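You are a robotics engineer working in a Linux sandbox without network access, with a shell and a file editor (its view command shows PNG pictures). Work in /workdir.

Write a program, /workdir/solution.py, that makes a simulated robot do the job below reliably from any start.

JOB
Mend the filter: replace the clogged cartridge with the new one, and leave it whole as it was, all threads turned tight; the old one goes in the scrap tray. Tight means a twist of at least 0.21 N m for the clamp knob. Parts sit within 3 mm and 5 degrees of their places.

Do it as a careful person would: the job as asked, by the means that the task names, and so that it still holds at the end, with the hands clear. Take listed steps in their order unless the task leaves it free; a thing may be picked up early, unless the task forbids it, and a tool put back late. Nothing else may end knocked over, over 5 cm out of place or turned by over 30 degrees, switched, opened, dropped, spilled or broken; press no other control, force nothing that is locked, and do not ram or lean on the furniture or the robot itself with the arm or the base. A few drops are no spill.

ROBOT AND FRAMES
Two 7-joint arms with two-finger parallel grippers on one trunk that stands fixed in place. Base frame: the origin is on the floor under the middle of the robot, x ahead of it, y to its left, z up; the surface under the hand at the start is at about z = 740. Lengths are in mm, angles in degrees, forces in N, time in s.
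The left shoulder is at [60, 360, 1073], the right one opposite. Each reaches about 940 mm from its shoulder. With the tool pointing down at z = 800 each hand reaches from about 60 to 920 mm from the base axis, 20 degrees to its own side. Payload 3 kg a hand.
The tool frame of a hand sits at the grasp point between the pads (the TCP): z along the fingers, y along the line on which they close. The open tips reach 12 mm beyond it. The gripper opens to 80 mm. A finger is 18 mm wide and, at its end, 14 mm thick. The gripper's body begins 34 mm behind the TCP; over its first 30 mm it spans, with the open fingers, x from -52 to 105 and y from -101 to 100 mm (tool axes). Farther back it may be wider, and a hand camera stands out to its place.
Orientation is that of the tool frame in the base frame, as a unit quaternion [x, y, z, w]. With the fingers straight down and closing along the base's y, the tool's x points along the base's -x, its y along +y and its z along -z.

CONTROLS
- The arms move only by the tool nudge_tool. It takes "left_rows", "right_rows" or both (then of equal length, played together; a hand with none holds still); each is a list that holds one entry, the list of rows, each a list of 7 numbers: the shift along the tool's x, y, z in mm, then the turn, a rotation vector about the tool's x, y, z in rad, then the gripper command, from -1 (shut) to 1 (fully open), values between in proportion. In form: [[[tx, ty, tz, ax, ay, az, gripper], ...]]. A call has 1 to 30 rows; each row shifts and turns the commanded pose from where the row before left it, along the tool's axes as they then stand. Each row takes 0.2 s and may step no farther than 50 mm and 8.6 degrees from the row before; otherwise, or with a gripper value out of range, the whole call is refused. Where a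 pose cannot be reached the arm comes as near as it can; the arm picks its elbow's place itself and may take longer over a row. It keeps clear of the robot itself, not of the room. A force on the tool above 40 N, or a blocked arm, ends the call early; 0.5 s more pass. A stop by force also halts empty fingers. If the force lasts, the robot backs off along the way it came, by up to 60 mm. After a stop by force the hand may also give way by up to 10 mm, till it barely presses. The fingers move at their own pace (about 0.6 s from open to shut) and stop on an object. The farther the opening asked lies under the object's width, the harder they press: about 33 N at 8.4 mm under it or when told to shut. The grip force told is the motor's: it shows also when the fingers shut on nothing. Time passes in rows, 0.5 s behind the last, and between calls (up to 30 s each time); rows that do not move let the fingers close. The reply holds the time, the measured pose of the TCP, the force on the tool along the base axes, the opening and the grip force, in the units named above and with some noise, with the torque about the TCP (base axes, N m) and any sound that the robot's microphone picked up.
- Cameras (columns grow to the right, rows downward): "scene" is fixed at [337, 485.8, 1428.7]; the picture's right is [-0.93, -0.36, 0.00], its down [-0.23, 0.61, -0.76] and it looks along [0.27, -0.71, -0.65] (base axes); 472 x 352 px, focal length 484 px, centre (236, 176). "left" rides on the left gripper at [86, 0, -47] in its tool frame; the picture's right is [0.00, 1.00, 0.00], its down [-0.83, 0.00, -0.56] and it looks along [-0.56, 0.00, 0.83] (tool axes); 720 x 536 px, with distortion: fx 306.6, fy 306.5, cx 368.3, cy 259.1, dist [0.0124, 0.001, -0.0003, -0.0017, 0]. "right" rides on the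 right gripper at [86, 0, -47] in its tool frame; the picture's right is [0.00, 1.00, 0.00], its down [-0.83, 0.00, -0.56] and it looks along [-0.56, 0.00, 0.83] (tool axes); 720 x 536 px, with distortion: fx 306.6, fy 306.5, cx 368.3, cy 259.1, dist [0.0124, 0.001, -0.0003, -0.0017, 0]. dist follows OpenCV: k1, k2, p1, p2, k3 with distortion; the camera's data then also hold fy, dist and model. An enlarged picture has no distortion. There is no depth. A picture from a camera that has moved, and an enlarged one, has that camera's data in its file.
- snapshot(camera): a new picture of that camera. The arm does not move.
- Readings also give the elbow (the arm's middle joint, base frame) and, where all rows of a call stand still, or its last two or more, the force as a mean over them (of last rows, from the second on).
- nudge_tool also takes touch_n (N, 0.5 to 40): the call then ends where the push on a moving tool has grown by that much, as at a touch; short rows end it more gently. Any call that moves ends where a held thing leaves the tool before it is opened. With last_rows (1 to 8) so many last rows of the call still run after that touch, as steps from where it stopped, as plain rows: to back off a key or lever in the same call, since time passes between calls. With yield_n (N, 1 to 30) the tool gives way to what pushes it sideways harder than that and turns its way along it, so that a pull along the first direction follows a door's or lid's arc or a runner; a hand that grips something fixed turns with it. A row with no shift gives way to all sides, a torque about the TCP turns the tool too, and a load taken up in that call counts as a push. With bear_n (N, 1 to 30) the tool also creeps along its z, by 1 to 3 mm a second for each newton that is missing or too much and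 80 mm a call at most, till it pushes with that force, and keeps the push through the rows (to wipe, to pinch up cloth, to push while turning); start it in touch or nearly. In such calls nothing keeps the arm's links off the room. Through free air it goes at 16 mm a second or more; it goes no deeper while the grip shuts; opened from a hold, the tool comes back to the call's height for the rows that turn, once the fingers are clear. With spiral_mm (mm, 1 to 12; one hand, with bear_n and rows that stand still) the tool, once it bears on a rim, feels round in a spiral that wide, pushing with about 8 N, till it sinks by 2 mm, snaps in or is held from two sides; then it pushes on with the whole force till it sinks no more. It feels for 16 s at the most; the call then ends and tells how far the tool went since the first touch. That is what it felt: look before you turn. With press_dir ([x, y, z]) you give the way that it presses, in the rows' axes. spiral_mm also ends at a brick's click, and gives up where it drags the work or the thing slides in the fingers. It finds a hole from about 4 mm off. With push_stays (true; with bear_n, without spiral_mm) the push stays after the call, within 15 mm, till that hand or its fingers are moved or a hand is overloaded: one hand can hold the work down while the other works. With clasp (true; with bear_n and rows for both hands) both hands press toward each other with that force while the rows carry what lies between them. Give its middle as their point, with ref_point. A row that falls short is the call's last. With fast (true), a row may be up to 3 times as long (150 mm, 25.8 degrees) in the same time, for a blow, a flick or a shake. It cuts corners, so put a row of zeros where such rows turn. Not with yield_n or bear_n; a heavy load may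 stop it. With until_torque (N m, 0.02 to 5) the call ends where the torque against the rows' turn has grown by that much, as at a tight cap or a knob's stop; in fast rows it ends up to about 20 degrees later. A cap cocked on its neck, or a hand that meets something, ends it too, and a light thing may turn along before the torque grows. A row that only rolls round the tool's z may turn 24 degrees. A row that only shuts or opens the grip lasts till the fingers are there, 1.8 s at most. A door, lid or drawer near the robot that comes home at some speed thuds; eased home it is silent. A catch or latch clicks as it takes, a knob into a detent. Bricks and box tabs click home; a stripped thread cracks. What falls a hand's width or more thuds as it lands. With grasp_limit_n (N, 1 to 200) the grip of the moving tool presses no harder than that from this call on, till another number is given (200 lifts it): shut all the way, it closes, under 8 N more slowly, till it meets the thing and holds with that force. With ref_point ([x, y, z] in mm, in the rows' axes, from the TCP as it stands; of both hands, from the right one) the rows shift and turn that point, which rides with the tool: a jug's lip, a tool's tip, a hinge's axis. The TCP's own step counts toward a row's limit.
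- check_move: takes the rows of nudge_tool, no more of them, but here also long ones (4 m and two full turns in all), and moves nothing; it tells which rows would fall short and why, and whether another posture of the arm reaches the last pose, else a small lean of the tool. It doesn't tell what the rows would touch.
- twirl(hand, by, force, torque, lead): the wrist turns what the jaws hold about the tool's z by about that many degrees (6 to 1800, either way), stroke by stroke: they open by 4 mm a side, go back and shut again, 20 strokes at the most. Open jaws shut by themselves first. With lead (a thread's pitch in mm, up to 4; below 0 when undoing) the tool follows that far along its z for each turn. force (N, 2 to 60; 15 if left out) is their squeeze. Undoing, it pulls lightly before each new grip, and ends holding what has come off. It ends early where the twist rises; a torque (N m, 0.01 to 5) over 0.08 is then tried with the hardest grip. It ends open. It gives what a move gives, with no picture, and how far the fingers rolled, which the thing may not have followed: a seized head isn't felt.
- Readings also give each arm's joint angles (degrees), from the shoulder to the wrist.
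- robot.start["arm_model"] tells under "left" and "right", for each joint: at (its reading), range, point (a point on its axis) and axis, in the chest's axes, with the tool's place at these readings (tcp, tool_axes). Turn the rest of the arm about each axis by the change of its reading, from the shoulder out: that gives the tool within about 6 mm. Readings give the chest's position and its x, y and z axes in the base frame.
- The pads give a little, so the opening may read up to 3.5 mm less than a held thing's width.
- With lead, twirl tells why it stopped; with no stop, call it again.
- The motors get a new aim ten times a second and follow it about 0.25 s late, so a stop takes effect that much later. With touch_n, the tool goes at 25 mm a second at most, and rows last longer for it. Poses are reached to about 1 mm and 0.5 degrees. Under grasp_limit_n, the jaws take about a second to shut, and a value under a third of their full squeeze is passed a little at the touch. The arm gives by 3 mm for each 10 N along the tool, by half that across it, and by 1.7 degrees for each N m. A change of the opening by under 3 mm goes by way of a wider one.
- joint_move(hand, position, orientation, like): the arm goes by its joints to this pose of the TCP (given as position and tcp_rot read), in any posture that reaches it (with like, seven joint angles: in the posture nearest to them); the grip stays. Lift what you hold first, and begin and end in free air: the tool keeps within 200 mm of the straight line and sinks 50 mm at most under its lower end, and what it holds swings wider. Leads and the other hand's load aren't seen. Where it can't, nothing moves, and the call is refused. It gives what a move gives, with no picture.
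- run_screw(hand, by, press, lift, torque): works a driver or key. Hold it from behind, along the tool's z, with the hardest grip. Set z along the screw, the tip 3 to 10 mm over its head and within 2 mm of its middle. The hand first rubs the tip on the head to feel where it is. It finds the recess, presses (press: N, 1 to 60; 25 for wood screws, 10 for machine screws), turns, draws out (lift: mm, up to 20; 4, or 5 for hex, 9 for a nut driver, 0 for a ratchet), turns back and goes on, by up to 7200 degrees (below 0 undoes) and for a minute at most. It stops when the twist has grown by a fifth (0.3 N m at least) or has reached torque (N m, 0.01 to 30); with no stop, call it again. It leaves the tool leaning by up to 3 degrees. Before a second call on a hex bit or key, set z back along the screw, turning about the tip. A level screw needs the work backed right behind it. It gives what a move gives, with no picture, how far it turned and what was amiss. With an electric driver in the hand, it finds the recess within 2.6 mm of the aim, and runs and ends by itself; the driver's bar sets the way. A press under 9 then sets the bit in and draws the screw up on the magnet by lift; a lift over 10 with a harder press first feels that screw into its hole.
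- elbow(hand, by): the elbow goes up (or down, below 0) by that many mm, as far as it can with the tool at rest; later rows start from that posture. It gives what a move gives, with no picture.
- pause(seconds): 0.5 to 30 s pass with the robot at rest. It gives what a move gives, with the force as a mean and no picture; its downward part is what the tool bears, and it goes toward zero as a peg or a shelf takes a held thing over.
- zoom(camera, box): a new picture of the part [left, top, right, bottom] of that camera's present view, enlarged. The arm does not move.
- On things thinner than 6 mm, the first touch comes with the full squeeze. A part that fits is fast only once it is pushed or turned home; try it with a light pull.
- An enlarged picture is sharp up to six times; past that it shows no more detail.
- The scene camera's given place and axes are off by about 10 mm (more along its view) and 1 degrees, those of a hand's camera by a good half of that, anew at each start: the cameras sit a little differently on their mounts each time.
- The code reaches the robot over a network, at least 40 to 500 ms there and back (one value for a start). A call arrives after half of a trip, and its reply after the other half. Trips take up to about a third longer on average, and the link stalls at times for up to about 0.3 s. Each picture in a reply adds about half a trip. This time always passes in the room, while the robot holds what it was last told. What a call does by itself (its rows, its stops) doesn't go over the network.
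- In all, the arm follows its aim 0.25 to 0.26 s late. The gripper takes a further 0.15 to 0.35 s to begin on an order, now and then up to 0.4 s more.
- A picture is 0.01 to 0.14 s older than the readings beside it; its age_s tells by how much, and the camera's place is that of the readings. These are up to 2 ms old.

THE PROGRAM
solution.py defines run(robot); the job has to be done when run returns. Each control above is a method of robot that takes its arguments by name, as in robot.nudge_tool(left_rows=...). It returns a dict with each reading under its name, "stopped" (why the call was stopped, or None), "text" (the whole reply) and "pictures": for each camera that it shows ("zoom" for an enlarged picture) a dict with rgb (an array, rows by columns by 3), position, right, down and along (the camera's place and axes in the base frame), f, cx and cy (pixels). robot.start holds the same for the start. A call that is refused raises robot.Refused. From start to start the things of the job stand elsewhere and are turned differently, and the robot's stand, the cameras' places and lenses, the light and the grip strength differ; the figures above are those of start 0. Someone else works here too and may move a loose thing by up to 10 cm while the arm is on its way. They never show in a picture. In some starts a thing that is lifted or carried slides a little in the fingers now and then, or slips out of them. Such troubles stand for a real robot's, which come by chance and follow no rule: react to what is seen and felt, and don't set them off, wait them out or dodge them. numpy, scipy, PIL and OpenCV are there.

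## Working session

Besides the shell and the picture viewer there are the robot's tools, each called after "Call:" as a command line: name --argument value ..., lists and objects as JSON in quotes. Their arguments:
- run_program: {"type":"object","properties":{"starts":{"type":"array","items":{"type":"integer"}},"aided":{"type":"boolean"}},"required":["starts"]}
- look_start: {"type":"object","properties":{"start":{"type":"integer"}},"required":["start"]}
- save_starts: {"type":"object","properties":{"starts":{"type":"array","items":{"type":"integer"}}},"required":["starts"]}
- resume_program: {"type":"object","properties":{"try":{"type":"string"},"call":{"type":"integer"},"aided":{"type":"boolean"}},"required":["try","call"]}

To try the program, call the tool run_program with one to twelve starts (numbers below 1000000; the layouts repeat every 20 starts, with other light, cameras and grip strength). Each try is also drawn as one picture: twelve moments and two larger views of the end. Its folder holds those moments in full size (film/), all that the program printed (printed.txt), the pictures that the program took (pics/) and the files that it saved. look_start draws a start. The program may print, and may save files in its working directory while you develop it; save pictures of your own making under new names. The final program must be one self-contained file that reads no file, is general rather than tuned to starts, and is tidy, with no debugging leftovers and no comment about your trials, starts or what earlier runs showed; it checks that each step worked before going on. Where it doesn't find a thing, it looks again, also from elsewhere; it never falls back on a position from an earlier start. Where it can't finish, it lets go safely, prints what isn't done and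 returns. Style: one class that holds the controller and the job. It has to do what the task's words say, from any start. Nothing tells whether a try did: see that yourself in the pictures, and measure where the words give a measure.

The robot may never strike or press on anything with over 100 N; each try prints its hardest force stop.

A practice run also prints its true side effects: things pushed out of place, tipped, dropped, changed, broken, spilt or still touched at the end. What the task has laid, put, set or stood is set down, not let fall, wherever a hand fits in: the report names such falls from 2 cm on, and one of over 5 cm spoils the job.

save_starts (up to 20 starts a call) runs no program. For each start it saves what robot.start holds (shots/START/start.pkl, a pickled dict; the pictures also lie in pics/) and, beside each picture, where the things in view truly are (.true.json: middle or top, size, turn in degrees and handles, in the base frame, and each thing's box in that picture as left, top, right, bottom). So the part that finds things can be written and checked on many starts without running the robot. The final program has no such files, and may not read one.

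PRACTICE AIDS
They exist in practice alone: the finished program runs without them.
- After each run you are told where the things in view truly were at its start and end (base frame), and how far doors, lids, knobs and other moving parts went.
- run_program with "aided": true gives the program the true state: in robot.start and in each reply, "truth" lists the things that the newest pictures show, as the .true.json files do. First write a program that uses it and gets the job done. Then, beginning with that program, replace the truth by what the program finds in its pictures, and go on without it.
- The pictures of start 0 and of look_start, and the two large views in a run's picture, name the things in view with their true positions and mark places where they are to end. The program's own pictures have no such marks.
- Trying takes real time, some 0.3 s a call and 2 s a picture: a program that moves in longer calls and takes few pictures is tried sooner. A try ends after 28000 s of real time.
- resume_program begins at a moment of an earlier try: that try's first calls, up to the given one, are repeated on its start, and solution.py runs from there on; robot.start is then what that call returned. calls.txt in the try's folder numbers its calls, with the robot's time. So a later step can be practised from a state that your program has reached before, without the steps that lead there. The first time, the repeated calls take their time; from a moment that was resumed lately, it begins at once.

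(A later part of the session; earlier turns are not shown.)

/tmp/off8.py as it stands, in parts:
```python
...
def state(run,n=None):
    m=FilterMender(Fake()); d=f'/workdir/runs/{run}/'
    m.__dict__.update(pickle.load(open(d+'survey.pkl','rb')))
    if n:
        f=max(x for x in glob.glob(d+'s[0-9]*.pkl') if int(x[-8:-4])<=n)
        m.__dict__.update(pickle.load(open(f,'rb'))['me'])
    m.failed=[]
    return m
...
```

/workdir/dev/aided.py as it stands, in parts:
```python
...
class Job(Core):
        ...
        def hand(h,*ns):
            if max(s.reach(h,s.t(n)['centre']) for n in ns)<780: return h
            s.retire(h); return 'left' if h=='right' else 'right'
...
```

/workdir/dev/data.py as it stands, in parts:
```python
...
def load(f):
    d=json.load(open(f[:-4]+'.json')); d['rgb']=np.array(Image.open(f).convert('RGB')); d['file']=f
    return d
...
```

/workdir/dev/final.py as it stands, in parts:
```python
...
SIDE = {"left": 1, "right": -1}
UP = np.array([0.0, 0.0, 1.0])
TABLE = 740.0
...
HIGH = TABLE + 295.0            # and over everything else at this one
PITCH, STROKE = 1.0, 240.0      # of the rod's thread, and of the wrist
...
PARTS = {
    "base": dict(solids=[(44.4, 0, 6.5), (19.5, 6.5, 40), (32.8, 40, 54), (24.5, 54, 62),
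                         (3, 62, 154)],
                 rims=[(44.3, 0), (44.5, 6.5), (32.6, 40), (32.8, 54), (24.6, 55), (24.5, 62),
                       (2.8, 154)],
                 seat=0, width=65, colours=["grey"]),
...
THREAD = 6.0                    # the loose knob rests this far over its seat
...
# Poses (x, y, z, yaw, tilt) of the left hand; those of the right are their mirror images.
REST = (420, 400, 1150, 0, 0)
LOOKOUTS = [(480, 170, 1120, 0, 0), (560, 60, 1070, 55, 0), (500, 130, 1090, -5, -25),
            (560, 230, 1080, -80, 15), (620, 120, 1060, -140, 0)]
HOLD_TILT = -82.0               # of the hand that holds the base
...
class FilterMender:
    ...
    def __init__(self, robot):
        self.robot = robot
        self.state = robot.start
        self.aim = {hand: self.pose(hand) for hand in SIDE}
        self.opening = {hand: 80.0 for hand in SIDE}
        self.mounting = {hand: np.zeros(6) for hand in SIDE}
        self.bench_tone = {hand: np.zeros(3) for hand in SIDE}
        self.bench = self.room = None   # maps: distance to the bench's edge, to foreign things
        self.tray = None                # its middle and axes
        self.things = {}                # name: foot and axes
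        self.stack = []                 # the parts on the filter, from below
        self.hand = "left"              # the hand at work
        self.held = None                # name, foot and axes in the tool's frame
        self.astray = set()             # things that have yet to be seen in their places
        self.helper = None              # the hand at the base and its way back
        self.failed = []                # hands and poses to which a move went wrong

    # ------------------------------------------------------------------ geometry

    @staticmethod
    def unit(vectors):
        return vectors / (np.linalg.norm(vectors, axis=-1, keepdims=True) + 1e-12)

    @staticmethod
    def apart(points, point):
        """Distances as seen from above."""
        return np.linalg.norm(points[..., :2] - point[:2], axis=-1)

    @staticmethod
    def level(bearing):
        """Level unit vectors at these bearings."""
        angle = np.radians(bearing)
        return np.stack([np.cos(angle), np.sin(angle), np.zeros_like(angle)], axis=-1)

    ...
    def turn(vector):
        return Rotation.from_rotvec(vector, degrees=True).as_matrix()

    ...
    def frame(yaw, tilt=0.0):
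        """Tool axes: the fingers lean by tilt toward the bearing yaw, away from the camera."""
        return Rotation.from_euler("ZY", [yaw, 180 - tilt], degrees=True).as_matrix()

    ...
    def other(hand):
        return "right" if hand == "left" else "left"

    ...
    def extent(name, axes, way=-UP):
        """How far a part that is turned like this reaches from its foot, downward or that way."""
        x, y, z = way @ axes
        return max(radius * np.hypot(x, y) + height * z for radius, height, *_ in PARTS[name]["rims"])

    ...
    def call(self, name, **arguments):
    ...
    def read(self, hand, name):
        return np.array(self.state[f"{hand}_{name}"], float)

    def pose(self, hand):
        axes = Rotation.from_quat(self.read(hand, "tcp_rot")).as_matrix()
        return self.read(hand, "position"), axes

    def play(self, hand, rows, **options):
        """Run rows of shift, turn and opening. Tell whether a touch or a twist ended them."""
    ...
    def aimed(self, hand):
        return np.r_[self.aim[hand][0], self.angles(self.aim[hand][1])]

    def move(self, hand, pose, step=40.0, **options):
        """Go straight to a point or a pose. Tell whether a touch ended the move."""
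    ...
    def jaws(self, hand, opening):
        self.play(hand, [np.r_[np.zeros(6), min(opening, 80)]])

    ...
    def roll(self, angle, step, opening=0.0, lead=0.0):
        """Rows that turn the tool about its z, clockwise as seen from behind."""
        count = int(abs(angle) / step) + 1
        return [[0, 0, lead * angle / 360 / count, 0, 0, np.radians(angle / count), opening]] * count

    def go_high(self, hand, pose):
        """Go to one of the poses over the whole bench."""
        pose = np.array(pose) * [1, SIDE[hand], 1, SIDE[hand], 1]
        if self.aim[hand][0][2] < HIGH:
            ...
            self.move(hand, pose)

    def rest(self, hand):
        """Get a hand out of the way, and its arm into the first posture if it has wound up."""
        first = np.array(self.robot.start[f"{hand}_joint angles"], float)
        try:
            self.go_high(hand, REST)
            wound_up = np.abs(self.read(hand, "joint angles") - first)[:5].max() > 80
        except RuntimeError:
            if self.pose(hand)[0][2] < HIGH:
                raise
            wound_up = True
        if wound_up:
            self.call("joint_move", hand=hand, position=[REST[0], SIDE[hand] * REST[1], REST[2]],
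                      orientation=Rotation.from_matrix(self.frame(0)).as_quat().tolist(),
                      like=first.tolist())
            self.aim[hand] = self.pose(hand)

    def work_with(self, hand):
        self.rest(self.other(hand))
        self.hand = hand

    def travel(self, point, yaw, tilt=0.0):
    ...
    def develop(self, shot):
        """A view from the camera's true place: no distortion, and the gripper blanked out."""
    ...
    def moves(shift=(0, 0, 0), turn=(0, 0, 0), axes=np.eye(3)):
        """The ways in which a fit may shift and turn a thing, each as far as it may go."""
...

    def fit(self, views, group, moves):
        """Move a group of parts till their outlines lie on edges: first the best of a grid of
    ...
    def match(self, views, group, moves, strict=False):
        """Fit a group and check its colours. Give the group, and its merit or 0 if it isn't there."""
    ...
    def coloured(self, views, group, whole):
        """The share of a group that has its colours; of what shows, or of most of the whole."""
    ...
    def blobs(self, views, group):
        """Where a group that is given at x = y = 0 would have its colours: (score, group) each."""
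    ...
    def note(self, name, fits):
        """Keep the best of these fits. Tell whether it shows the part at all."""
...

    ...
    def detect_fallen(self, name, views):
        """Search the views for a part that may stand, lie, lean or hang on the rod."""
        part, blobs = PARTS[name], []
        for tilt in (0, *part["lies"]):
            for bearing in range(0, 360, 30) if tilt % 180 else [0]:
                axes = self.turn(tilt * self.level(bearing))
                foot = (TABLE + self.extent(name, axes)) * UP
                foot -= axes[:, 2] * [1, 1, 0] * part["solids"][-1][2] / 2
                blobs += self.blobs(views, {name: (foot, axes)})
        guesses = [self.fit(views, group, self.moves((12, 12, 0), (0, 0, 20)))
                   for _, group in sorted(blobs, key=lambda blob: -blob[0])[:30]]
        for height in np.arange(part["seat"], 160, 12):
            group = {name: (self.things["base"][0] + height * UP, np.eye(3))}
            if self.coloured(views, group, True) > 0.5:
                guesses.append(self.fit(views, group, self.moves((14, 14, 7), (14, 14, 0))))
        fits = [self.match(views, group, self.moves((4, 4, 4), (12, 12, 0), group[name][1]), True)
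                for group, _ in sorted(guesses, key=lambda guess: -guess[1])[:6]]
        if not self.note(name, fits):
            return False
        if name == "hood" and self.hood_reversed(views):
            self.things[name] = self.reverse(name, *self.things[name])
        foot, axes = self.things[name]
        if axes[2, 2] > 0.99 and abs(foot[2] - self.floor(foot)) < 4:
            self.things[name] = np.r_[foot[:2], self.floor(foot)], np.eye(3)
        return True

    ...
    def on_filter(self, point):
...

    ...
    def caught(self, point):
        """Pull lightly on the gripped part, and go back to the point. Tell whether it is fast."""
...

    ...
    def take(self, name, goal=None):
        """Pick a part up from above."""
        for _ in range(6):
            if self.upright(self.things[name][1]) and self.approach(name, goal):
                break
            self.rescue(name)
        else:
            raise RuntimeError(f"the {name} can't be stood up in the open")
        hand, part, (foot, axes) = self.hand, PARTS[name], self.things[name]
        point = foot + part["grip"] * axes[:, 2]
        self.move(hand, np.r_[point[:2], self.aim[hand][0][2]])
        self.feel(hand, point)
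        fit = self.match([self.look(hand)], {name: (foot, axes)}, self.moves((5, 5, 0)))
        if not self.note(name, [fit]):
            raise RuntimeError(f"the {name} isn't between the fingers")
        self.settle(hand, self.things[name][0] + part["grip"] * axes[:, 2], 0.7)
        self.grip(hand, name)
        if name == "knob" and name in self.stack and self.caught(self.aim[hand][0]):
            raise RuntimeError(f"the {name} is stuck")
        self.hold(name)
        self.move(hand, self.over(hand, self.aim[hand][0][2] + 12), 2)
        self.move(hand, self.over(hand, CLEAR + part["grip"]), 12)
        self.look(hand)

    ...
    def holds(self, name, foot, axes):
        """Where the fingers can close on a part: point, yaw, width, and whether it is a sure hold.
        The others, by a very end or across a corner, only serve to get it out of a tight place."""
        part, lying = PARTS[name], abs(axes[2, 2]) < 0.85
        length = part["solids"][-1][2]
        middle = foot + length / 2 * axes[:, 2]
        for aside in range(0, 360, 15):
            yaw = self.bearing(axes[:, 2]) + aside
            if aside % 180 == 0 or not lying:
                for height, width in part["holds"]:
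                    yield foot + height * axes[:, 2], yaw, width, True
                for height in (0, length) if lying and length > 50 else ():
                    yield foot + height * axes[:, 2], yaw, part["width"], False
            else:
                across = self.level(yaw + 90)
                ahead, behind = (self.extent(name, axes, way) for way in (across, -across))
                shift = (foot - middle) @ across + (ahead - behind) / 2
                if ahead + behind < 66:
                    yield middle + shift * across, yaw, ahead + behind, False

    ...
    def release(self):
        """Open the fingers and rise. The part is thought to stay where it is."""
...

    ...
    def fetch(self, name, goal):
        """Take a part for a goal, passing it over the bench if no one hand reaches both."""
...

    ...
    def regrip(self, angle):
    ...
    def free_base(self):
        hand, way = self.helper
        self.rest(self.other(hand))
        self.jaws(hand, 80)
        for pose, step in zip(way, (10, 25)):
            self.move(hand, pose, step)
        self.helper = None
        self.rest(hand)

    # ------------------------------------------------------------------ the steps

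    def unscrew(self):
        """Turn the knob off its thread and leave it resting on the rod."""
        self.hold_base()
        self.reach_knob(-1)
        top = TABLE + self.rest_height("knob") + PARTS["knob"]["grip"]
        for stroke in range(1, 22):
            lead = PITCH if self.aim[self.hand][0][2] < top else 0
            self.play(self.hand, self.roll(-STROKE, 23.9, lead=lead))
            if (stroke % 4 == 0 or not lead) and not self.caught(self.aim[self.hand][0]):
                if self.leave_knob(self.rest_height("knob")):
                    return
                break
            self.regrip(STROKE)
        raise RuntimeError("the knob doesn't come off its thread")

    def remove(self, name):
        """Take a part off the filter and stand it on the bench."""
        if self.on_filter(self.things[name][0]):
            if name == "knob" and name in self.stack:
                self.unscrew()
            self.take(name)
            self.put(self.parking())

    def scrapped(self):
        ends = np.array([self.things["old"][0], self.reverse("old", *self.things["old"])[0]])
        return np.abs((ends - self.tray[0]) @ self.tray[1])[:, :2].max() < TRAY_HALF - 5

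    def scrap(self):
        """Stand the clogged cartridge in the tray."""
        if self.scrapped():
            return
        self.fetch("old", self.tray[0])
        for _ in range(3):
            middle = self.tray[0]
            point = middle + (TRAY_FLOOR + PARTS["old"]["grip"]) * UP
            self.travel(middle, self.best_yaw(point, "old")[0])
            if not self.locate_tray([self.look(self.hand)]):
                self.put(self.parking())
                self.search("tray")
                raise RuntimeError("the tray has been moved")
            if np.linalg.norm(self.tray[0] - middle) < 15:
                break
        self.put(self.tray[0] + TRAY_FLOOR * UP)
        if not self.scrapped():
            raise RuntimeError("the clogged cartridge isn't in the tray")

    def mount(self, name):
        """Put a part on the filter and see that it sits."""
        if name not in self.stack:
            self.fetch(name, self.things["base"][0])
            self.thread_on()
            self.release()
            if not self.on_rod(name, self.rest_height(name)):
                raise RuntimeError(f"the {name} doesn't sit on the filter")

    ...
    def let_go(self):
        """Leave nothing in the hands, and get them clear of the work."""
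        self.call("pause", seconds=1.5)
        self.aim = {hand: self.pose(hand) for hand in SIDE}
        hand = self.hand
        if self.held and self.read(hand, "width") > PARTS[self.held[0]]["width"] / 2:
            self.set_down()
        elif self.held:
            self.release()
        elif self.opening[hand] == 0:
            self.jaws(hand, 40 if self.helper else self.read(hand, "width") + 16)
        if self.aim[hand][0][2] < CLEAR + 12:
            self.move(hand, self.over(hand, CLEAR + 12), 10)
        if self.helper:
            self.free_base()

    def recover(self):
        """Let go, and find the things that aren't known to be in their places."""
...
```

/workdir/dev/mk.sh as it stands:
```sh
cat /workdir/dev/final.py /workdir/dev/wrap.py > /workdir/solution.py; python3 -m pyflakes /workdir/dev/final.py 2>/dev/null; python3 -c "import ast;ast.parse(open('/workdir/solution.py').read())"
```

```bash
cd /workdir/dev; python3 - <<'E'
s=open('final.py').read()
def rep(a,b):
    global s
    assert s.count(a)==1,(s.count(a),a)
    s=s.replace(a,b)
rep('''REST = (420, 400, 1150, 0, 0)
''','''REST = (420, 400, 1150, 0, 0)
REST_JOINTS = [-8, -36, 1, 141, 1, 75, -7]      # of either arm there, with its elbow on top
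''')
rep('''        """Get a hand out of the way, and its arm into the first posture if it has wound up."""
        first = np.array(self.robot.start[f"{hand}_joint angles"], float)
        try:
            self.go_high(hand, REST)
            wound_up = np.abs(self.read(hand, "joint angles") - first)[:5].max() > 80
        except RuntimeError:
            if self.pose(hand)[0][2] < HIGH:
                raise
            wound_up = True
        if wound_up:
            self.call("joint_move", hand=hand, position=[REST[0], SIDE[hand] * REST[1], REST[2]],
                      orientation=Rotation.from_matrix(self.frame(0)).as_quat().tolist(),
                      like=first.tolist())
            self.aim[hand] = self.pose(hand)

    def work_with(self, hand):
        self.rest(self.other(hand))
        self.hand = hand
''','''        """Get a hand out of the way, and its elbow back on top if it has wandered."""
        try:
            self.go_high(hand, REST)
        except RuntimeError:
            if self.pose(hand)[0][2] < HIGH:
                raise
        if np.abs(self.read(hand, "joint angles") - REST_JOINTS).max() > 20:
            self.call("joint_move", hand=hand, position=[REST[0], SIDE[hand] * REST[1], REST[2]],
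                      orientation=Rotation.from_matrix(self.frame(0)).as_quat().tolist(),
                      like=REST_JOINTS)
            self.aim[hand] = self.pose(hand)

    def work_with(self, hand):
        """Make way for an empty hand, and unwind its arm if the shoulder has turned far."""
        self.rest(self.other(hand))
        if abs(self.read(hand, "joint angles")[0]) > 75:
            self.rest(hand)
        self.hand = hand
''')
rep('''        self.helper = None              # the hand at the base and its way back
''','''        self.slipped = set()            # parts that were last let fall, not set down
        self.helper = None              # the hand at the base and its way back
''')
rep('''        part, blobs = PARTS[name], []
        for tilt in (0, *part["lies"]):
            for bearing in range(0, 360, 30) if tilt % 180 else [0]:
                axes = self.turn(tilt * self.level(bearing))
                foot = (TABLE + self.extent(name, axes)) * UP
                foot -= axes[:, 2] * [1, 1, 0] * part["solids"][-1][2] / 2
                blobs += self.blobs(views, {name: (foot, axes)})
        guesses = [self.fit(views, group, self.moves((12, 12, 0), (0, 0, 20)))
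                   for _, group in sorted(blobs, key=lambda blob: -blob[0])[:30]]
        for height in np.arange(part["seat"], 160, 12):
            group = {name: (self.things["base"][0] + height * UP, np.eye(3))}
            if self.coloured(views, group, True) > 0.5:
                guesses.append(self.fit(views, group, self.moves((14, 14, 7), (14, 14, 0))))
        fits = [self.match(views, group, self.moves((4, 4, 4), (12, 12, 0), group[name][1]), True)
                for group, _ in sorted(guesses, key=lambda guess: -guess[1])[:6]]
        if not self.note(name, fits):
            return False
''','''        part, base, blobs = PARTS[name], self.things["base"][0], []
        for tilt in (0, *part["lies"]):
            for bearing in range(0, 360, 30) if tilt % 180 else [0]:
                axes = self.turn(tilt * self.level(bearing))
                foot = (TABLE + self.extent(name, axes)) * UP
                foot -= axes[:, 2] * [1, 1, 0] * part["solids"][-1][2] / 2
                blobs += self.blobs(views, {name: (foot, axes)})
                # The knob is small enough to stay on the hood, beside the rod.
                for side in range(0, 360, 60) if name == "knob" else ():
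                    group = {name: (foot + [*base[:2], part["seat"]] + 20 * self.level(side), axes)}
                    blobs.append((1.3 * self.coloured(views, group, True), group))
        guesses = [self.fit(views, group, self.moves((12, 12, 0), (0, 0, 20)))
                   for _, group in sorted(blobs, key=lambda blob: -blob[0])[:30]]
        for height in np.arange(part["seat"], 160, 12):
            group = {name: (base + height * UP, np.eye(3))}
            if self.coloured(views, group, True) > 0.5:
                guesses.append(self.fit(views, group, self.moves((14, 14, 7), (14, 14, 0))))
        fits = [self.match(views, group, self.moves((4, 4, 4), (12, 12, 0), group[name][1]), True)
                for group, _ in sorted(guesses, key=lambda guess: -guess[1])[:6]]
        # The shade under the base's ring can look like a part, but there is no room for one.
        middles = [self.middle(name, *group[name]) for group, _ in fits]
        if not self.note(name, [fit for fit, middle in zip(fits, middles)
                                if middle[2] > TABLE + 50 or not self.on_filter(middle)]):
            return False
''')
rep('''    @staticmethod
    def reverse(name, foot, axes):
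''','''    @staticmethod
    def middle(name, foot, axes):
        return foot + PARTS[name]["solids"][-1][2] / 2 * axes[:, 2]

    @staticmethod
    def reverse(name, foot, axes):
''')
rep('''        length = part["solids"][-1][2]
        middle = foot + length / 2 * axes[:, 2]
''','''        length, middle = part["solids"][-1][2], self.middle(name, foot, axes)
''')
rep('''        if name == "knob" and name in self.stack and self.caught(self.aim[hand][0]):
            raise RuntimeError(f"the {name} is stuck")
''','''        if name == "knob" and self.on_filter(foot) and self.caught(self.aim[hand][0]):
            self.stack += [] if name in self.stack else [name]
            raise RuntimeError("the knob has caught on its thread")
''')
rep('''        hand, way = self.helper
        self.rest(self.other(hand))
        self.jaws(hand, 80)
''','''        hand, way = self.helper
        worker = self.other(hand)
        try:
            self.rest(worker)
        except RuntimeError:
            # The arm that holds the base leans over the other hand.
            self.move(worker, self.aim[worker][0] + [0, 60 * SIDE[worker], 0], 10)
            self.rest(worker)
        self.jaws(hand, 80)
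''')
rep('''        for stroke in range(1, 22):
            lead = PITCH if self.aim[self.hand][0][2] < top else 0
            self.play(self.hand, self.roll(-STROKE, 23.9, lead=lead))
''','''        at_top = self.things["knob"][0][2] > TABLE + PARTS["knob"]["seat"] + THREAD / 2
        for stroke in range(1, 22):
            if at_top:
                # A knob that has only just caught binds, unless it is first turned on a little.
                self.regrip(-120)
                self.play(self.hand, self.roll(120, 23.9))
            at_top = at_top or self.aim[self.hand][0][2] >= top
            self.play(self.hand, self.roll(-STROKE, 23.9, lead=0 if at_top else PITCH))
''')
rep('''            if (stroke % 4 == 0 or not lead) and not''','''            if (stroke % 4 == 0 or at_top) and not''')
rep('''        if self.on_filter(self.things[name][0]):
            if name == "knob" and name in self.stack:
''','''        if self.on_filter(self.things[name][0]) or self.things[name][0][2] > TABLE + 100:
            if name == "knob" and name in self.stack:
''')
rep('''    def scrapped(self):
''','''    def fell(self, name):
        """Tell, once, that a part slipped out: wherever it landed, it is to be put there anew."""
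        fell = name in self.slipped
        self.slipped.discard(name)
        return fell

    def scrapped(self):
''')
rep('''        if self.scrapped():
            return
''','''        if not self.fell("old") and self.scrapped():
            return
''')
rep('''        if name not in self.stack:
            self.fetch(name, self.things["base"][0])
''','''        if self.fell(name) or name not in self.stack:
            self.fetch(name, self.things["base"][0])
''')
rep('''        elif self.held:
            self.release()
        elif self.opening''','''        elif self.held:
            self.slipped.add(self.held[0])
            self.release()
        elif self.opening''')
rep('''        if self.helper:
            self.free_base()
''','''        if self.helper:
            self.failed.append((self.helper[0], self.aimed(self.helper[0])))
            self.free_base()
''')
open('final.py','w').write(s)
E
cat off9.py | head -40; ls /workdir/runs/026_start312/pics | head -40
```

```text
from off8 import *
def lie(m,name,c,axis):
    z=m.unit(np.array(axis,float)); x=m.unit(np.cross(z,[0.01,0,1])); A=np.c_[x,np.cross(z,x),z]
    m.things[name]=np.array(c,float)-z*PARTS[name]['solids'][-1][2]/2,A
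cases=[('022_start139',249,'hood',[602.8,61.5,767.5],[.16,-.99,0]),('022_start126',299,'plate',[784.5,-113,754.6],[-.34,.76,-.56]),
('022_start126',377,'plate',[811.9,-132.9,754.6],[-.68,.39,-.63]),('022_start126',400,'plate',[807.6,-129.2,751],[0,0,1]),
('022_start126',186,'new',[693.3,150.7,760.3],[.82,.58,-.04]),('022_start133',303,'knob',[577.3,198.8,753.1],[.01,.02,-1]),('022_start133',328,'knob',[476.8,40.7,753.6],[.9,.04,.42])]
for run,n,name,c,ax in cases:
    m=state(run,n); m.held=None; lie(m,name,c,ax); print(run,name,c,m.stack)
    t=time.time(); g=sorted(m.grips(name),key=lambda g:-g[0]); t=time.time()-t
    for x in g[:3]: print('   ',round(x[0],1),*x[1:5],'h',round((x[2][:3]-x[5][0])@x[5][1][:,2]))
    _,m.hand,pose,w,o,m.things[name]=g[0]; T=m.frame(*pose[3:]); foot,axes=m.things[name]; m.held=name,T.T@(foot-pose[:3]),T.T@axes
    tilt,raised=m.raising(m.held[2][:,2],axes[2,2]); st=[(0,tilt)]+([] if raised else [(m.bearing(m.frame(0,tilt)@m.held[2][:,2]),-50)])
    t2=time.time(); sp=m.free_spot([m.hand],st); print('    ->',np.array(st).tolist(),raised,sp,np.array(m.best_yaw(sp+max(20,-(m.frame(0,tilt)@m.held[1])[2])*UP,name,st)),round(t,1),round(time.time()-t2,1))
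000_left.json
000_left.png
000_right.json
000_right.png
000_scene.json
000_scene.png
003_left.json
003_left.png
006_left.json
006_left.png
008_left.json
008_left.png
011_left.json
011_left.png
013_left.json
013_left.png
017_right.json
017_right.png
020_right.json
020_right.png
022_right.json
022_right.png
025_right.json
025_right.png
027_right.json
027_right.png
032_right.json
032_right.png
037_right.json
037_right.png
042_right.json
042_right.png
054_right.json
054_right.png
056_right.json
056_right.png
059_right.json
059_right.png
061_right.json
061_right.png
```

```bash
cd /workdir/dev; grep -l "png" off*.py; python3 - <<'E'
import glob,json
fs=sorted(glob.glob('/workdir/runs/026_start312/pics/*.png')); print(len(fs),[f.split('/')[-1][:-4] for f in fs])
print(json.load(open(fs[30][:-4]+'.json')))
E
grep -c snap /workdir/runs/026_start312/log.txt
```

```text
off.py
off5.py
off8.py
79 ['000_left', '000_right', '000_scene', '003_left', '006_left', '008_left', '011_left', '013_left', '017_right', '020_right', '022_right', '025_right', '027_right', '032_right', '037_right', '042_right', '054_right', '056_right', '059_right', '061_right', '064_right', '072_left', '080_right', '083_right', '127_right', '137_right', '140_right', '147_right', '158_right', '160_right', '163_right', '165_right', '167_right', '170_right', '176_right', '180_right', '182_right', '184_right', '186_right', '188_right', '192_left', '194_left', '196_left', '198_left', '200_left', '205_left', '208_left', '210_left', '212_left', '214_left', '217_left', '219_left', '226_left', '229_left', '231_left', '233_left', '236_left', '238_left', '242_right', '244_right', '246_right', '248_right', '250_right', '256_right', '259_right', '261_right', '263_right', '265_right', '268_right', '270_right', '279_right', '287_right',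 '296_right', '304_right', '313_right', '321_right', '330_right', '338_right', '347_right']
{'position': [441.1, -135.3, 1168.8], 'right': [-0.0848, 0.9964, 0.0007], 'down': [0.9827, 0.0835, 0.1652], 'along': [0.1645, 0.0147, -0.9863], 'f': 306.6, 'cx': 368.3, 'cy': 259.1, 'fy': 306.5, 'dist': [0.0124, 0.001, -0.0003, -0.0017, 0], 'model': 'radial', 'age_s': 0.03}
76
```

```bash
cd /workdir/dev; cat > off15.py <<'E'
from off8 import *
def shots(run):
    d=f'/workdir/runs/{run}/'
    pk=sorted(glob.glob(d+'s[0-9]*.pkl')); pn=sorted(glob.glob(d+'pics/*.png'))[3:]
    assert len(pk)==len(pn),(len(pk),len(pn))
    out={}
    for a,b in zip(pk,pn):
        k=pickle.load(open(a,'rb')); p=k['pic']
        axes=np.c_[p['right'],p['down'],p['along']]
        lens=np.array([[p['f'],0,p['cx']-.5],[0,p.get('fy',p['f']),p['cy']-.5],[0,0,1]])
        out[int(a[-8:-4])]=dict(hand=k['hand'],tool=k['pos'],width=k['width'],eye=np.array(p['position'],float),axes=Rotation.from_matrix(axes).as_matrix(),lens=lens,dist=np.array(p['dist'],float),rgb=cv2.imread(b)[...,::-1].copy(),truth=k['truth'],who=k['who'])
    return out
if __name__=='__main__':
    run='026_start312'; S=shots(run)
    for ns in ([127,129,131,133,135],[157,159,161,163,165],[172,174,176,178,180],[218,220,222,224,226]):
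      for sub in (ns,ns[:2],ns[2:4],ns[3:]):
        m=state(run,127); m.held=None
        views=[m.develop(S[n]) for n in sub]; t=time.time()
        r=m.detect_fallen('knob',views); print(sub,r,m.middle('knob',*m.things['knob']),m.things['knob'][1][:,2].round(2).tolist(),round(time.time()-t,1))
E
python3 off15.py
```

```text
[127, 129, 131, 133, 135] False [518.7 114.6 939.3] [0.0, -0.0, 1.0] 9.7
[127, 129] False [518.7 114.6 939.3] [0.0, -0.0, 1.0] 3.8
[131, 133] False [518.7 114.6 939.3] [0.0, -0.0, 1.0] 4.0
[133, 135] True [526.1  94.9 895.8] [-0.02, 0.01, 1.0] 4.4
[157, 159, 161, 163, 165] True [526.   95.1 896.6] [-0.01, 0.0, 1.0] 9.8
[157, 159] True [525.8  95.2 896.5] [0.01, -0.01, 1.0] 4.8
[161, 163] True [526.   95.  896.7] [-0.01, 0.01, 1.0] 4.6
[163, 165] True [526.2  95.1 896.7] [-0.02, 0.01, 1.0] 4.8
[172, 174, 176, 178, 180] True [526.   94.8 896.4] [-0.01, 0.0, 1.0] 10.7
[172, 174] True [525.8  95.  896.3] [0.01, -0.01, 1.0] 4.5
[176, 178] True [526.   94.6 896.3] [-0.02, 0.01, 1.0] 4.3
[178, 180] True [526.1  94.8 896.5] [-0.02, 0.01, 1.0] 4.4
[218, 220, 222, 224, 226] False [518.7 114.6 939.3] [0.0, -0.0, 1.0] 9.4
[218, 220] False [518.7 114.6 939.3] [0.0, -0.0, 1.0] 3.5
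[222, 224] False [518.7 114.6 939.3] [0.0, -0.0, 1.0] 4.2
[224, 226] True [526.3  93.3 896.7] [-0.01, 0.01, 1.0] 3.9
```

```bash
cd /workdir; sh dev/mk.sh; cat dev/plan2.py >> solution.py; df -h /workdir | tail -1
```

```text
/dev/vda        252G  3.3G   78G   4% /
```

Call:
run_program --starts '[303,309,312,319,305,313,304,306,307,310,311,315]' --aided true

```text
start 303: the program ran to its end; ended at 904 s after 373 calls; force stops 0; side effects: none; picture: runs/028_start303/film.png
truly, at the start (base frame, mm): filter base middle [609.0, 15.0, 817.0], turned -82.0 degrees; new cartridge middle [654.0, 275.0, 770.0], turned 87.0 degrees; filter hood middle [609.0, 15.0, 839.0], turned -82.0 degrees; clamp knob middle [609.0, 15.0, 897.0], turned -82.0 degrees; scrap top [515.0, -155.0, 744.0], turned -90.0 degrees; yellow thermometer middle [580.0, -400.0, 861.0], turned -90.0 degrees; bulb condenser middle [666.0, -400.0, 850.0], turned -90.0 degrees; dropping funnel middle [502.0, -400.0, 846.0], turned -90.0 degrees; scrap tray middle [515.0, -155.0, 754.0], turned -90.0 degrees; glassware holder middle [580.0, -400.0, 782.0], turned -90.0 degrees
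truly, at the end (base frame, mm): filter base middle [609.0, 16.0, 817.0], turned -82.0 degrees; filter hood middle [609.0, 16.0, 839.0], turned -85.0 degrees; clamp knob middle [609.0, 16.0, 897.0], turned -126.0 degrees; clogged cartridge middle [514.0, -154.0, 774.0], turned -91.0 degrees; scrap top [515.0, -155.0, 744.0], turned -90.0 degrees; dropping funnel middle [502.0, -400.0, 846.0], turned -90.0 degrees; yellow thermometer middle [580.0, -400.0, 861.0], turned -90.0 degrees; bulb condenser middle [666.0, -400.0, 850.0], turned -90.0 degrees; glassware holder middle [580.0, -400.0, 782.0], turned -90.0 degrees
mishap: remove knob 99 drop knob
mishap: remove hood 127 drop hood
mishap: remove plate 156 drop plate
The filter is mended.

start 309: the program crashed; ended at 484 s after 222 calls; force stops 0; side effects: none; picture: runs/028_start309/film.png
truly, at the start (base frame, mm): filter base middle [623.0, -96.0, 817.0], turned -57.0 degrees; new cartridge middle [460.0, -3.0, 770.0], turned 66.0 degrees; filter hood middle [623.0, -96.0, 839.0], turned -57.0 degrees; clamp knob middle [623.0, -96.0, 897.0], turned -57.0 degrees; scrap top [515.0, -255.0, 744.0], turned -90.0 degrees; yellow thermometer middle [580.0, -500.0, 861.0], turned -90.0 degrees; dropping funnel middle [502.0, -500.0, 846.0], turned -90.0 degrees; bulb condenser middle [666.0, -500.0, 850.0], turned -90.0 degrees; scrap tray middle [515.0, -255.0, 754.0], turned -90.0 degrees; glassware holder middle [580.0, -500.0, 782.0], turned -90.0 degrees; leaflet middle [804.0, -12.0, 873.0], turned -88.0 degrees
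truly, at the end (base frame, mm): filter base middle [623.0, -97.0, 817.0], turned -57.0 degrees; new cartridge middle [623.0, -96.0, 825.0], turned 66.0 degrees; pressure plate middle [498.0, -98.0, 751.0], turned -83.0 degrees; filter hood middle [665.0, -296.0, 784.0], turned -46.0 degrees; clamp knob middle [559.0, 4.0, 754.0], turned 42.0 degrees; scrap top [515.0, -255.0, 744.0], turned -90.0 degrees; leaflet middle [804.0, -12.0, 873.0], turned -88.0 degrees; scrap tray middle [515.0, -255.0, 754.0], turned -90.0 degrees; yellow thermometer middle [580.0, -500.0, 861.0], turned -90.0 degrees; bulb condenser middle [666.0, -500.0, 850.0], turned -90.0 degrees; dropping funnel middle [502.0, -500.0, 846.0], turned -90.0 degrees; glassware holder middle [580.0, -500.0, 782.0], turned -90.0 degrees
mishap: remove hood 113 drop hood
mishap: remove plate 141 drop plate
mishap: mount new 185 drop new
Traceback (most recent call last):
  File "solution.py", line 1523, in run
    try: Dev(robot).run()
         ~~~~~~~~~~~~~~^^
  File "solution.py", line 1408, in run
    self.attempt(step, *arguments)
    ~~~~~~~~~~~~^^^^^^^^^^^^^^^^^^
  File "solution.py", line 1482, in attempt
    return super().attempt(w,*a)
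           ~~~~~~~~~~~~~~~^^^^^^
  File "solution.py", line 1394, in attempt
    return step(*arguments)
  File "solution.py", line 1480, in w
    try: return step(*a)
                ~~~~^^^^
  File "solution.py", line 1318, in mount
    self.fetch(name, self.things["base"][0])
    ~~~~~~~~~~^^^^^^^^^^^^^^^^^^^^^^^^^^^^^^
  File "solution.py", line 1109, in fetch
    self.take(name, goal)
    ~~~~~~~~~^^^^^^^^^^^^
  File "solution.py", line 969, in take
    self.rescue(name)
    ~~~~~~~~~~~^^^^^^
  File "solution.py", line 1037, in rescue
    merit, hand, pose, width, opening, self.things[name] = max(
                                                           ~~~^
ValueError: max() iterable argument is empty

start 312: the program ran to its end; ended at 1031 s after 409 calls; force stops 0; side effects: none; picture: runs/028_start312/film.png
truly, at the start (base frame, mm): filter base middle [537.0, 73.0, 817.0], turned -38.0 degrees; new cartridge middle [639.0, 130.0, 770.0], turned -91.0 degrees; filter hood middle [537.0, 73.0, 839.0], turned -38.0 degrees; clamp knob middle [537.0, 73.0, 897.0], turned -38.0 degrees; scrap top [515.0, -105.0, 744.0], turned -90.0 degrees; yellow thermometer middle [580.0, -350.0, 861.0], turned -90.0 degrees; dropping funnel middle [502.0, -350.0, 846.0], turned -90.0 degrees; bulb condenser middle [666.0, -350.0, 850.0], turned -90.0 degrees; scrap tray middle [515.0, -105.0, 754.0], turned -90.0 degrees
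truly, at the end (base frame, mm): filter base middle [535.0, 74.0, 817.0], turned -41.0 degrees; filter hood middle [535.0, 74.0, 839.0], turned -6.0 degrees; clamp knob middle [535.0, 74.0, 897.0], turned 172.0 degrees; clogged cartridge middle [513.0, -105.0, 774.0], turned -38.0 degrees; scrap top [515.0, -105.0, 744.0], turned -90.0 degrees; dropping funnel middle [502.0, -350.0, 846.0], turned -90.0 degrees; yellow thermometer middle [580.0, -350.0, 861.0], turned -90.0 degrees; bulb condenser middle [666.0, -350.0, 850.0], turned -90.0 degrees; glassware holder middle [580.0, -350.0, 782.0], turned -90.0 degrees
mishap: remove knob 36 drop new
mishap: remove hood 147 drop hood
mishap: remove plate 174 drop plate
The filter is mended.

start 319: the program ran to its end; ended at 919 s after 410 calls; force stops 0; side effects: none; picture: runs/028_start319/film.png
truly, at the start (base frame, mm): filter base middle [540.0, 46.0, 817.0], turned -108.0 degrees; new cartridge middle [649.0, 157.0, 770.0], turned 90.0 degrees; filter hood middle [540.0, 46.0, 839.0], turned -108.0 degrees; clamp knob middle [540.0, 46.0, 897.0], turned -108.0 degrees; scrap top [567.0, -124.0, 744.0], turned 129.0 degrees; scrap tray middle [567.0, -124.0, 754.0], turned 129.0 degrees; hose plug middle [350.0, 450.0, 747.0], turned -180.0 degrees; hose plug middle [395.0, 495.0, 747.0], turned -180.0 degrees; leaflet middle [823.0, -176.0, 873.0], turned -88.0 degrees; hose plug middle [305.0, 415.0, 747.0], turned -180.0 degrees
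truly, at the end (base frame, mm): filter base middle [538.0, 42.0, 817.0], turned -109.0 degrees; filter hood middle [538.0, 42.0, 839.0], turned -74.0 degrees; clamp knob middle [538.0, 42.0, 897.0], turned 54.0 degrees; clogged cartridge middle [571.0, -125.0, 774.0], turned -136.0 degrees; scrap top [567.0, -124.0, 744.0], turned 129.0 degrees; dropping funnel middle [502.0, -550.0, 846.0], turned -90.0 degrees; yellow thermometer middle [580.0, -550.0, 861.0], turned -90.0 degrees; hose plug middle [350.0, 450.0, 747.0], turned -180.0 degrees; bulb condenser middle [666.0, -550.0, 850.0], turned -90.0 degrees; hose plug middle [305.0, 415.0, 747.0], turned -180.0 degrees
mishap: remove knob 100 drop knob
mishap: remove hood 129 drop hood
mishap: remove hood 156 the hood doesn't sit in the fingers as it should
mishap: remove plate 189 drop plate
mishap: mount plate 267 the plate isn't between the fingers
The filter is mended.

start 305: the program ran to its end; ended at 766 s after 354 calls; force stops 0; side effects: none; picture: runs/028_start305/film.png
truly, at the start (base frame, mm): filter base middle [484.0, -108.0, 817.0], turned -55.0 degrees; new cartridge middle [618.0, -106.0, 770.0], turned 74.0 degrees; filter hood middle [484.0, -108.0, 839.0], turned -55.0 degrees; clamp knob middle [484.0, -108.0, 897.0], turned -55.0 degrees; scrap top [515.0, -255.0, 744.0], turned -90.0 degrees; dropping funnel middle [502.0, -500.0, 846.0], turned -90.0 degrees; yellow thermometer middle [580.0, -500.0, 861.0], turned -90.0 degrees; bulb condenser middle [666.0, -500.0, 850.0], turned -90.0 degrees; scrap tray middle [515.0, -255.0, 754.0], turned -90.0 degrees; glassware holder middle [580.0, -500.0, 782.0], turned -90.0 degrees; leaflet middle [831.0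, -107.0, 873.0], turned -91.0 degrees
truly, at the end (base frame, mm): filter base middle [488.0, -108.0, 817.0], turned -55.0 degrees; filter hood middle [488.0, -108.0, 839.0], turned -51.0 degrees; clamp knob middle [488.0, -108.0, 897.0], turned 32.0 degrees; clogged cartridge middle [514.0, -254.0, 774.0], turned -56.0 degrees; scrap top [515.0, -255.0, 744.0], turned -90.0 degrees; dropping funnel middle [502.0, -500.0, 846.0], turned -90.0 degrees; yellow thermometer middle [580.0, -500.0, 861.0], turned -90.0 degrees; bulb condenser middle [666.0, -500.0, 850.0], turned -90.0 degrees; scrap tray middle [515.0, -255.0, 754.0], turned -90.0 degrees; glassware holder middle [580.0, -500.0, 782.0], turned -90.0 degrees
mishap: remove hood 111 drop hood
mishap: remove plate 138 drop plate
mishap: mount new 184 drop new
The filter is mended.

start 313: the program ran to its end; ended at 865 s after 315 calls; force stops 0; side effects: mf new on the floor; picture: runs/028_start313/film.png
truly, at the start (base frame, mm): filter base middle [554.0, -66.0, 817.0], turned -143.0 degrees; new cartridge middle [590.0, 99.0, 770.0], turned 171.0 degrees; filter hood middle [554.0, -66.0, 839.0], turned -143.0 degrees; clamp knob middle [554.0, -66.0, 897.0], turned -143.0 degrees; scrap top [515.0, -205.0, 744.0], turned -90.0 degrees; yellow thermometer middle [580.0, -450.0, 861.0], turned -90.0 degrees; dropping funnel middle [502.0, -450.0, 846.0], turned -90.0 degrees; bulb condenser middle [666.0, -450.0, 850.0], turned -90.0 degrees; leaflet middle [744.0, -35.0, 873.0], turned -94.0 degrees; glassware holder middle [580.0, -450.0, 782.0], turned -90.0 degrees; scrap tray middle [515.0, -205.0, 754.0], turned -90.0 degrees
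truly, at the end (base frame, mm): filter base middle [554.0, -66.0, 817.0], turned -143.0 degrees; filter hood middle [554.0, -66.0, 839.0], turned -143.0 degrees; clamp knob middle [554.0, -66.0, 897.0], turned -143.0 degrees; scrap top [515.0, -205.0, 744.0], turned -90.0 degrees; leaflet middle [744.0, -35.0, 873.0], turned -94.0 degrees; dropping funnel middle [502.0, -450.0, 846.0], turned -90.0 degrees; yellow thermometer middle [580.0, -450.0, 861.0], turned -90.0 degrees; bulb condenser middle [666.0, -450.0, 850.0], turned -90.0 degrees; glassware holder middle [580.0, -450.0, 782.0], turned -90.0 degrees
mishap: remove knob 35 drop new
mishap: remove knob 120 drop new
Gave up: the new is nowhere to be seen. Not done: taking off the knob, taking off the hood, taking off the plate, scrapping the clogged cartridge, fitting the new cartridge, putting back the plate, putting back the hood, putting back the knob, tightening the knob.

start 304: the program ran to its end; ended at 782 s after 324 calls; force stops 0; side effects: none; picture: runs/028_start304/film.png
truly, at the start (base frame, mm): filter base middle [597.0, -64.0, 817.0], turned -129.0 degrees; new cartridge middle [719.0, -98.0, 770.0], turned -161.0 degrees; filter hood middle [597.0, -64.0, 839.0], turned -129.0 degrees; clamp knob middle [597.0, -64.0, 897.0], turned -129.0 degrees; scrap top [565.0, -255.0, 744.0], turned -90.0 degrees; dropping funnel middle [552.0, -500.0, 846.0], turned -90.0 degrees; yellow thermometer middle [630.0, -500.0, 861.0], turned -90.0 degrees; scrap tray middle [565.0, -255.0, 754.0], turned -90.0 degrees
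truly, at the end (base frame, mm): filter base middle [599.0, -61.0, 817.0], turned -128.0 degrees; filter hood middle [599.0, -62.0, 839.0], turned -129.0 degrees; clamp knob middle [599.0, -61.0, 897.0], turned 175.0 degrees; clogged cartridge middle [564.0, -256.0, 774.0], turned -131.0 degrees; scrap top [565.0, -255.0, 744.0], turned -90.0 degrees; dropping funnel middle [552.0, -500.0, 846.0], turned -90.0 degrees; yellow thermometer middle [630.0, -500.0, 861.0], turned -90.0 degrees; bulb condenser middle [716.0, -500.0, 850.0], turned -90.0 degrees
mishap: mount hood 203 drop hood
The filter is mended.

start 306: the program ran to its end; ended at 1068 s after 435 calls; force stops 0; side effects: none; picture: runs/028_start306/film.png
truly, at the start (base frame, mm): filter base middle [606.0, 56.0, 817.0], turned -103.0 degrees; new cartridge middle [712.0, 105.0, 770.0], turned -153.0 degrees; filter hood middle [606.0, 56.0, 839.0], turned -103.0 degrees; clamp knob middle [606.0, 56.0, 897.0], turned -103.0 degrees; scrap top [615.0, -155.0, 744.0], turned -90.0 degrees; dropping funnel middle [602.0, -400.0, 846.0], turned -90.0 degrees; scrap tray middle [615.0, -155.0, 754.0], turned -90.0 degrees; yellow thermometer middle [680.0, -400.0, 861.0], turned -90.0 degrees; bulb condenser middle [766.0, -400.0, 850.0], turned -90.0 degrees
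truly, at the end (base frame, mm): filter base middle [607.0, 53.0, 817.0], turned -94.0 degrees; filter hood middle [606.0, 53.0, 839.0], turned -93.0 degrees; clamp knob middle [607.0, 53.0, 897.0], turned 57.0 degrees; clogged cartridge middle [614.0, -154.0, 774.0], turned -99.0 degrees; scrap top [615.0, -155.0, 744.0], turned -90.0 degrees; dropping funnel middle [602.0, -400.0, 846.0], turned -90.0 degrees; yellow thermometer middle [680.0, -400.0, 861.0], turned -90.0 degrees
mishap: remove knob 103 drop knob
mishap: mount plate 214 drop plate
mishap: mount knob 336 drop knob
The filter is mended.

start 307: the program ran to its end; ended at 1008 s after 424 calls; force stops 0; side effects: mf old was dropped, not set down; picture: runs/028_start307/film.png
truly, at the start (base frame, mm): filter base middle [543.0, 64.0, 817.0], turned -124.0 degrees; new cartridge middle [664.0, 86.0, 770.0], turned -126.0 degrees; filter hood middle [543.0, 64.0, 839.0], turned -124.0 degrees; clamp knob middle [543.0, 64.0, 897.0], turned -124.0 degrees; scrap top [515.0, -155.0, 744.0], turned -90.0 degrees; yellow thermometer middle [580.0, -400.0, 861.0], turned -90.0 degrees; dropping funnel middle [502.0, -400.0, 846.0], turned -90.0 degrees; bulb condenser middle [666.0, -400.0, 850.0], turned -90.0 degrees; scrap tray middle [515.0, -155.0, 754.0], turned -90.0 degrees; glassware holder middle [580.0, -400.0, 782.0], turned -90.0 degrees
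truly, at the end (base frame, mm): filter base middle [545.0, 62.0, 817.0], turned -125.0 degrees; filter hood middle [544.0, 61.0, 839.0], turned -122.0 degrees; clamp knob middle [545.0, 62.0, 897.0], turned 176.0 degrees; clogged cartridge middle [517.0, -154.0, 774.0], turned -130.0 degrees; scrap top [515.0, -155.0, 744.0], turned -90.0 degrees; dropping funnel middle [502.0, -400.0, 846.0], turned -90.0 degrees; yellow thermometer middle [580.0, -400.0, 861.0], turned -90.0 degrees; bulb condenser middle [666.0, -401.0, 850.0], turned -93.0 degrees; glassware holder middle [580.0, -400.0, 782.0], turned -90.0 degrees
mishap: remove hood 116 drop hood
mishap: remove plate 143 drop plate
mishap: scrap 173 drop old
The filter is mended.

start 310: the program ran to its end; ended at 883 s after 400 calls; force stops 0; side effects: none; picture: runs/028_start310/film.png
truly, at the start (base frame, mm): filter base middle [554.0, 55.0, 817.0], turned -168.0 degrees; new cartridge middle [506.0, 224.0, 770.0], turned -110.0 degrees; filter hood middle [554.0, 55.0, 839.0], turned -168.0 degrees; clamp knob middle [554.0, 55.0, 897.0], turned -168.0 degrees; scrap top [515.0, -205.0, 744.0], turned -90.0 degrees; yellow thermometer middle [580.0, -450.0, 861.0], turned -90.0 degrees; bulb condenser middle [666.0, -450.0, 850.0], turned -90.0 degrees; leaflet middle [778.0, 67.0, 873.0], turned -76.0 degrees; dropping funnel middle [502.0, -450.0, 846.0], turned -90.0 degrees; scrap tray middle [515.0, -205.0, 754.0], turned -90.0 degrees
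truly, at the end (base frame, mm): filter base middle [551.0, 57.0, 817.0], turned -167.0 degrees; filter hood middle [551.0, 57.0, 839.0], turned 163.0 degrees; clamp knob middle [551.0, 57.0, 897.0], turned 14.0 degrees; clogged cartridge middle [515.0, -205.0, 774.0], turned 160.0 degrees; scrap top [515.0, -205.0, 744.0], turned -90.0 degrees; dropping funnel middle [502.0, -450.0, 846.0], turned -90.0 degrees; yellow thermometer middle [580.0, -450.0, 861.0], turned -90.0 degrees; bulb condenser middle [666.0, -450.0, 850.0], turned -90.0 degrees; glassware holder middle [580.0, -450.0, 782.0], turned -90.0 degrees; hose plug middle [305.0, 515.0, 747.0], turned -180.0 degrees; hose plug middle [350.0, 550.0, 747.0], turned -180.0 degrees; hose plug middle [395.0, 595.0, 747.0], turned -180.0 degrees
mishap: scrap 151 drop old
mishap: mount new 188 drop new
mishap: mount plate 264 drop plate
The filter is mended.

start 311: the program ran to its end; ended at 1143 s after 474 calls; force stops 0; side effects: none; picture: runs/028_start311/film.png
truly, at the start (base frame, mm): filter base middle [626.0, 21.0, 817.0], turned -166.0 degrees; new cartridge middle [593.0, 123.0, 770.0], turned -25.0 degrees; filter hood middle [626.0, 21.0, 839.0], turned -166.0 degrees; clamp knob middle [626.0, 21.0, 897.0], turned -166.0 degrees; scrap top [565.0, -155.0, 744.0], turned -90.0 degrees; yellow thermometer middle [630.0, -400.0, 861.0], turned -90.0 degrees; dropping funnel middle [552.0, -400.0, 846.0], turned -90.0 degrees; bulb condenser middle [716.0, -400.0, 850.0], turned -90.0 degrees; scrap tray middle [565.0, -155.0, 754.0], turned -90.0 degrees; leaflet middle [842.0, -29.0, 873.0], turned -99.0 degrees; glassware holder middle [630.0, -400.0,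 782.0], turned -90.0 degrees
truly, at the end (base frame, mm): filter base middle [627.0, 19.0, 817.0], turned -166.0 degrees; filter hood middle [627.0, 19.0, 839.0], turned -165.0 degrees; clamp knob middle [559.0, 169.0, 754.0], turned -119.0 degrees; clogged cartridge middle [563.0, -155.0, 774.0], turned -162.0 degrees; scrap top [565.0, -155.0, 744.0], turned -90.0 degrees; dropping funnel middle [552.0, -400.0, 846.0], turned -90.0 degrees; yellow thermometer middle [630.0, -400.0, 861.0], turned -90.0 degrees; leaflet middle [842.0, -29.0, 873.0], turned -99.0 degrees; scrap tray middle [565.0, -155.0, 754.0], turned -90.0 degrees; bulb condenser middle [716.0, -400.0, 850.0], turned -90.0 degrees
mishap: remove knob 37 drop new
mishap: remove knob 189 drop knob
mishap: remove hood 217 drop hood
mishap: mount knob 382 the knob isn't between the fingers
mishap: mount knob 392 the knob isn't between the fingers
mishap: mount knob 402 the knob isn't between the fingers
mishap: mount knob 412 the knob isn't between the fingers
mishap: mount knob 422 the knob isn't between the fingers
mishap: mount knob 432 the knob isn't between the fingers
mishap: mount knob 442 the knob isn't between the fingers
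mishap: mount knob 452 the knob isn't between the fingers
mishap: mount knob 462 the knob isn't between the fingers
mishap: mount knob 472 the knob isn't between the fingers
Gave up: the knob isn't between the fingers. Not done: putting back the knob, tightening the knob.

start 315: the program ran to its end; ended at 1030 s after 457 calls; force stops 0; side effects: none; picture: runs/028_start315/film.png
truly, at the start (base frame, mm): filter base middle [609.0, -8.0, 817.0], turned -103.0 degrees; new cartridge middle [581.0, 253.0, 770.0], turned -18.0 degrees; filter hood middle [609.0, -8.0, 839.0], turned -103.0 degrees; clamp knob middle [609.0, -8.0, 897.0], turned -103.0 degrees; scrap top [515.0, -205.0, 744.0], turned -90.0 degrees; yellow thermometer middle [580.0, -450.0, 861.0], turned -90.0 degrees; dropping funnel middle [502.0, -450.0, 846.0], turned -90.0 degrees; bulb condenser middle [666.0, -450.0, 850.0], turned -90.0 degrees; scrap tray middle [515.0, -205.0, 754.0], turned -90.0 degrees
truly, at the end (base frame, mm): filter base middle [608.0, -9.0, 817.0], turned -101.0 degrees; filter hood middle [608.0, -10.0, 839.0], turned -101.0 degrees; clamp knob middle [608.0, -9.0, 897.0], turned -180.0 degrees; clogged cartridge middle [519.0, -205.0, 774.0], turned -87.0 degrees; scrap top [515.0, -205.0, 744.0], turned -90.0 degrees; dropping funnel middle [502.0, -450.0, 846.0], turned -90.0 degrees; yellow thermometer middle [580.0, -450.0, 861.0], turned -90.0 degrees; bulb condenser middle [666.0, -450.0, 850.0], turned -90.0 degrees; glassware holder middle [580.0, -450.0, 782.0], turned -90.0 degrees
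mishap: remove knob 96 drop knob
mishap: remove plate 136 the right hand was stopped: stopped in row 7 (right hand): the held th
mishap: mount new 193 drop new
mishap: mount new 216 the left hand was stopped: stopped in row 8 (left hand): the held thin
mishap: mount new 239 the left hand was stopped: stopped in row 9 (left hand): the held thin
mishap: mount plate 306 the plate isn't between the fingers
The filter is mended.
```

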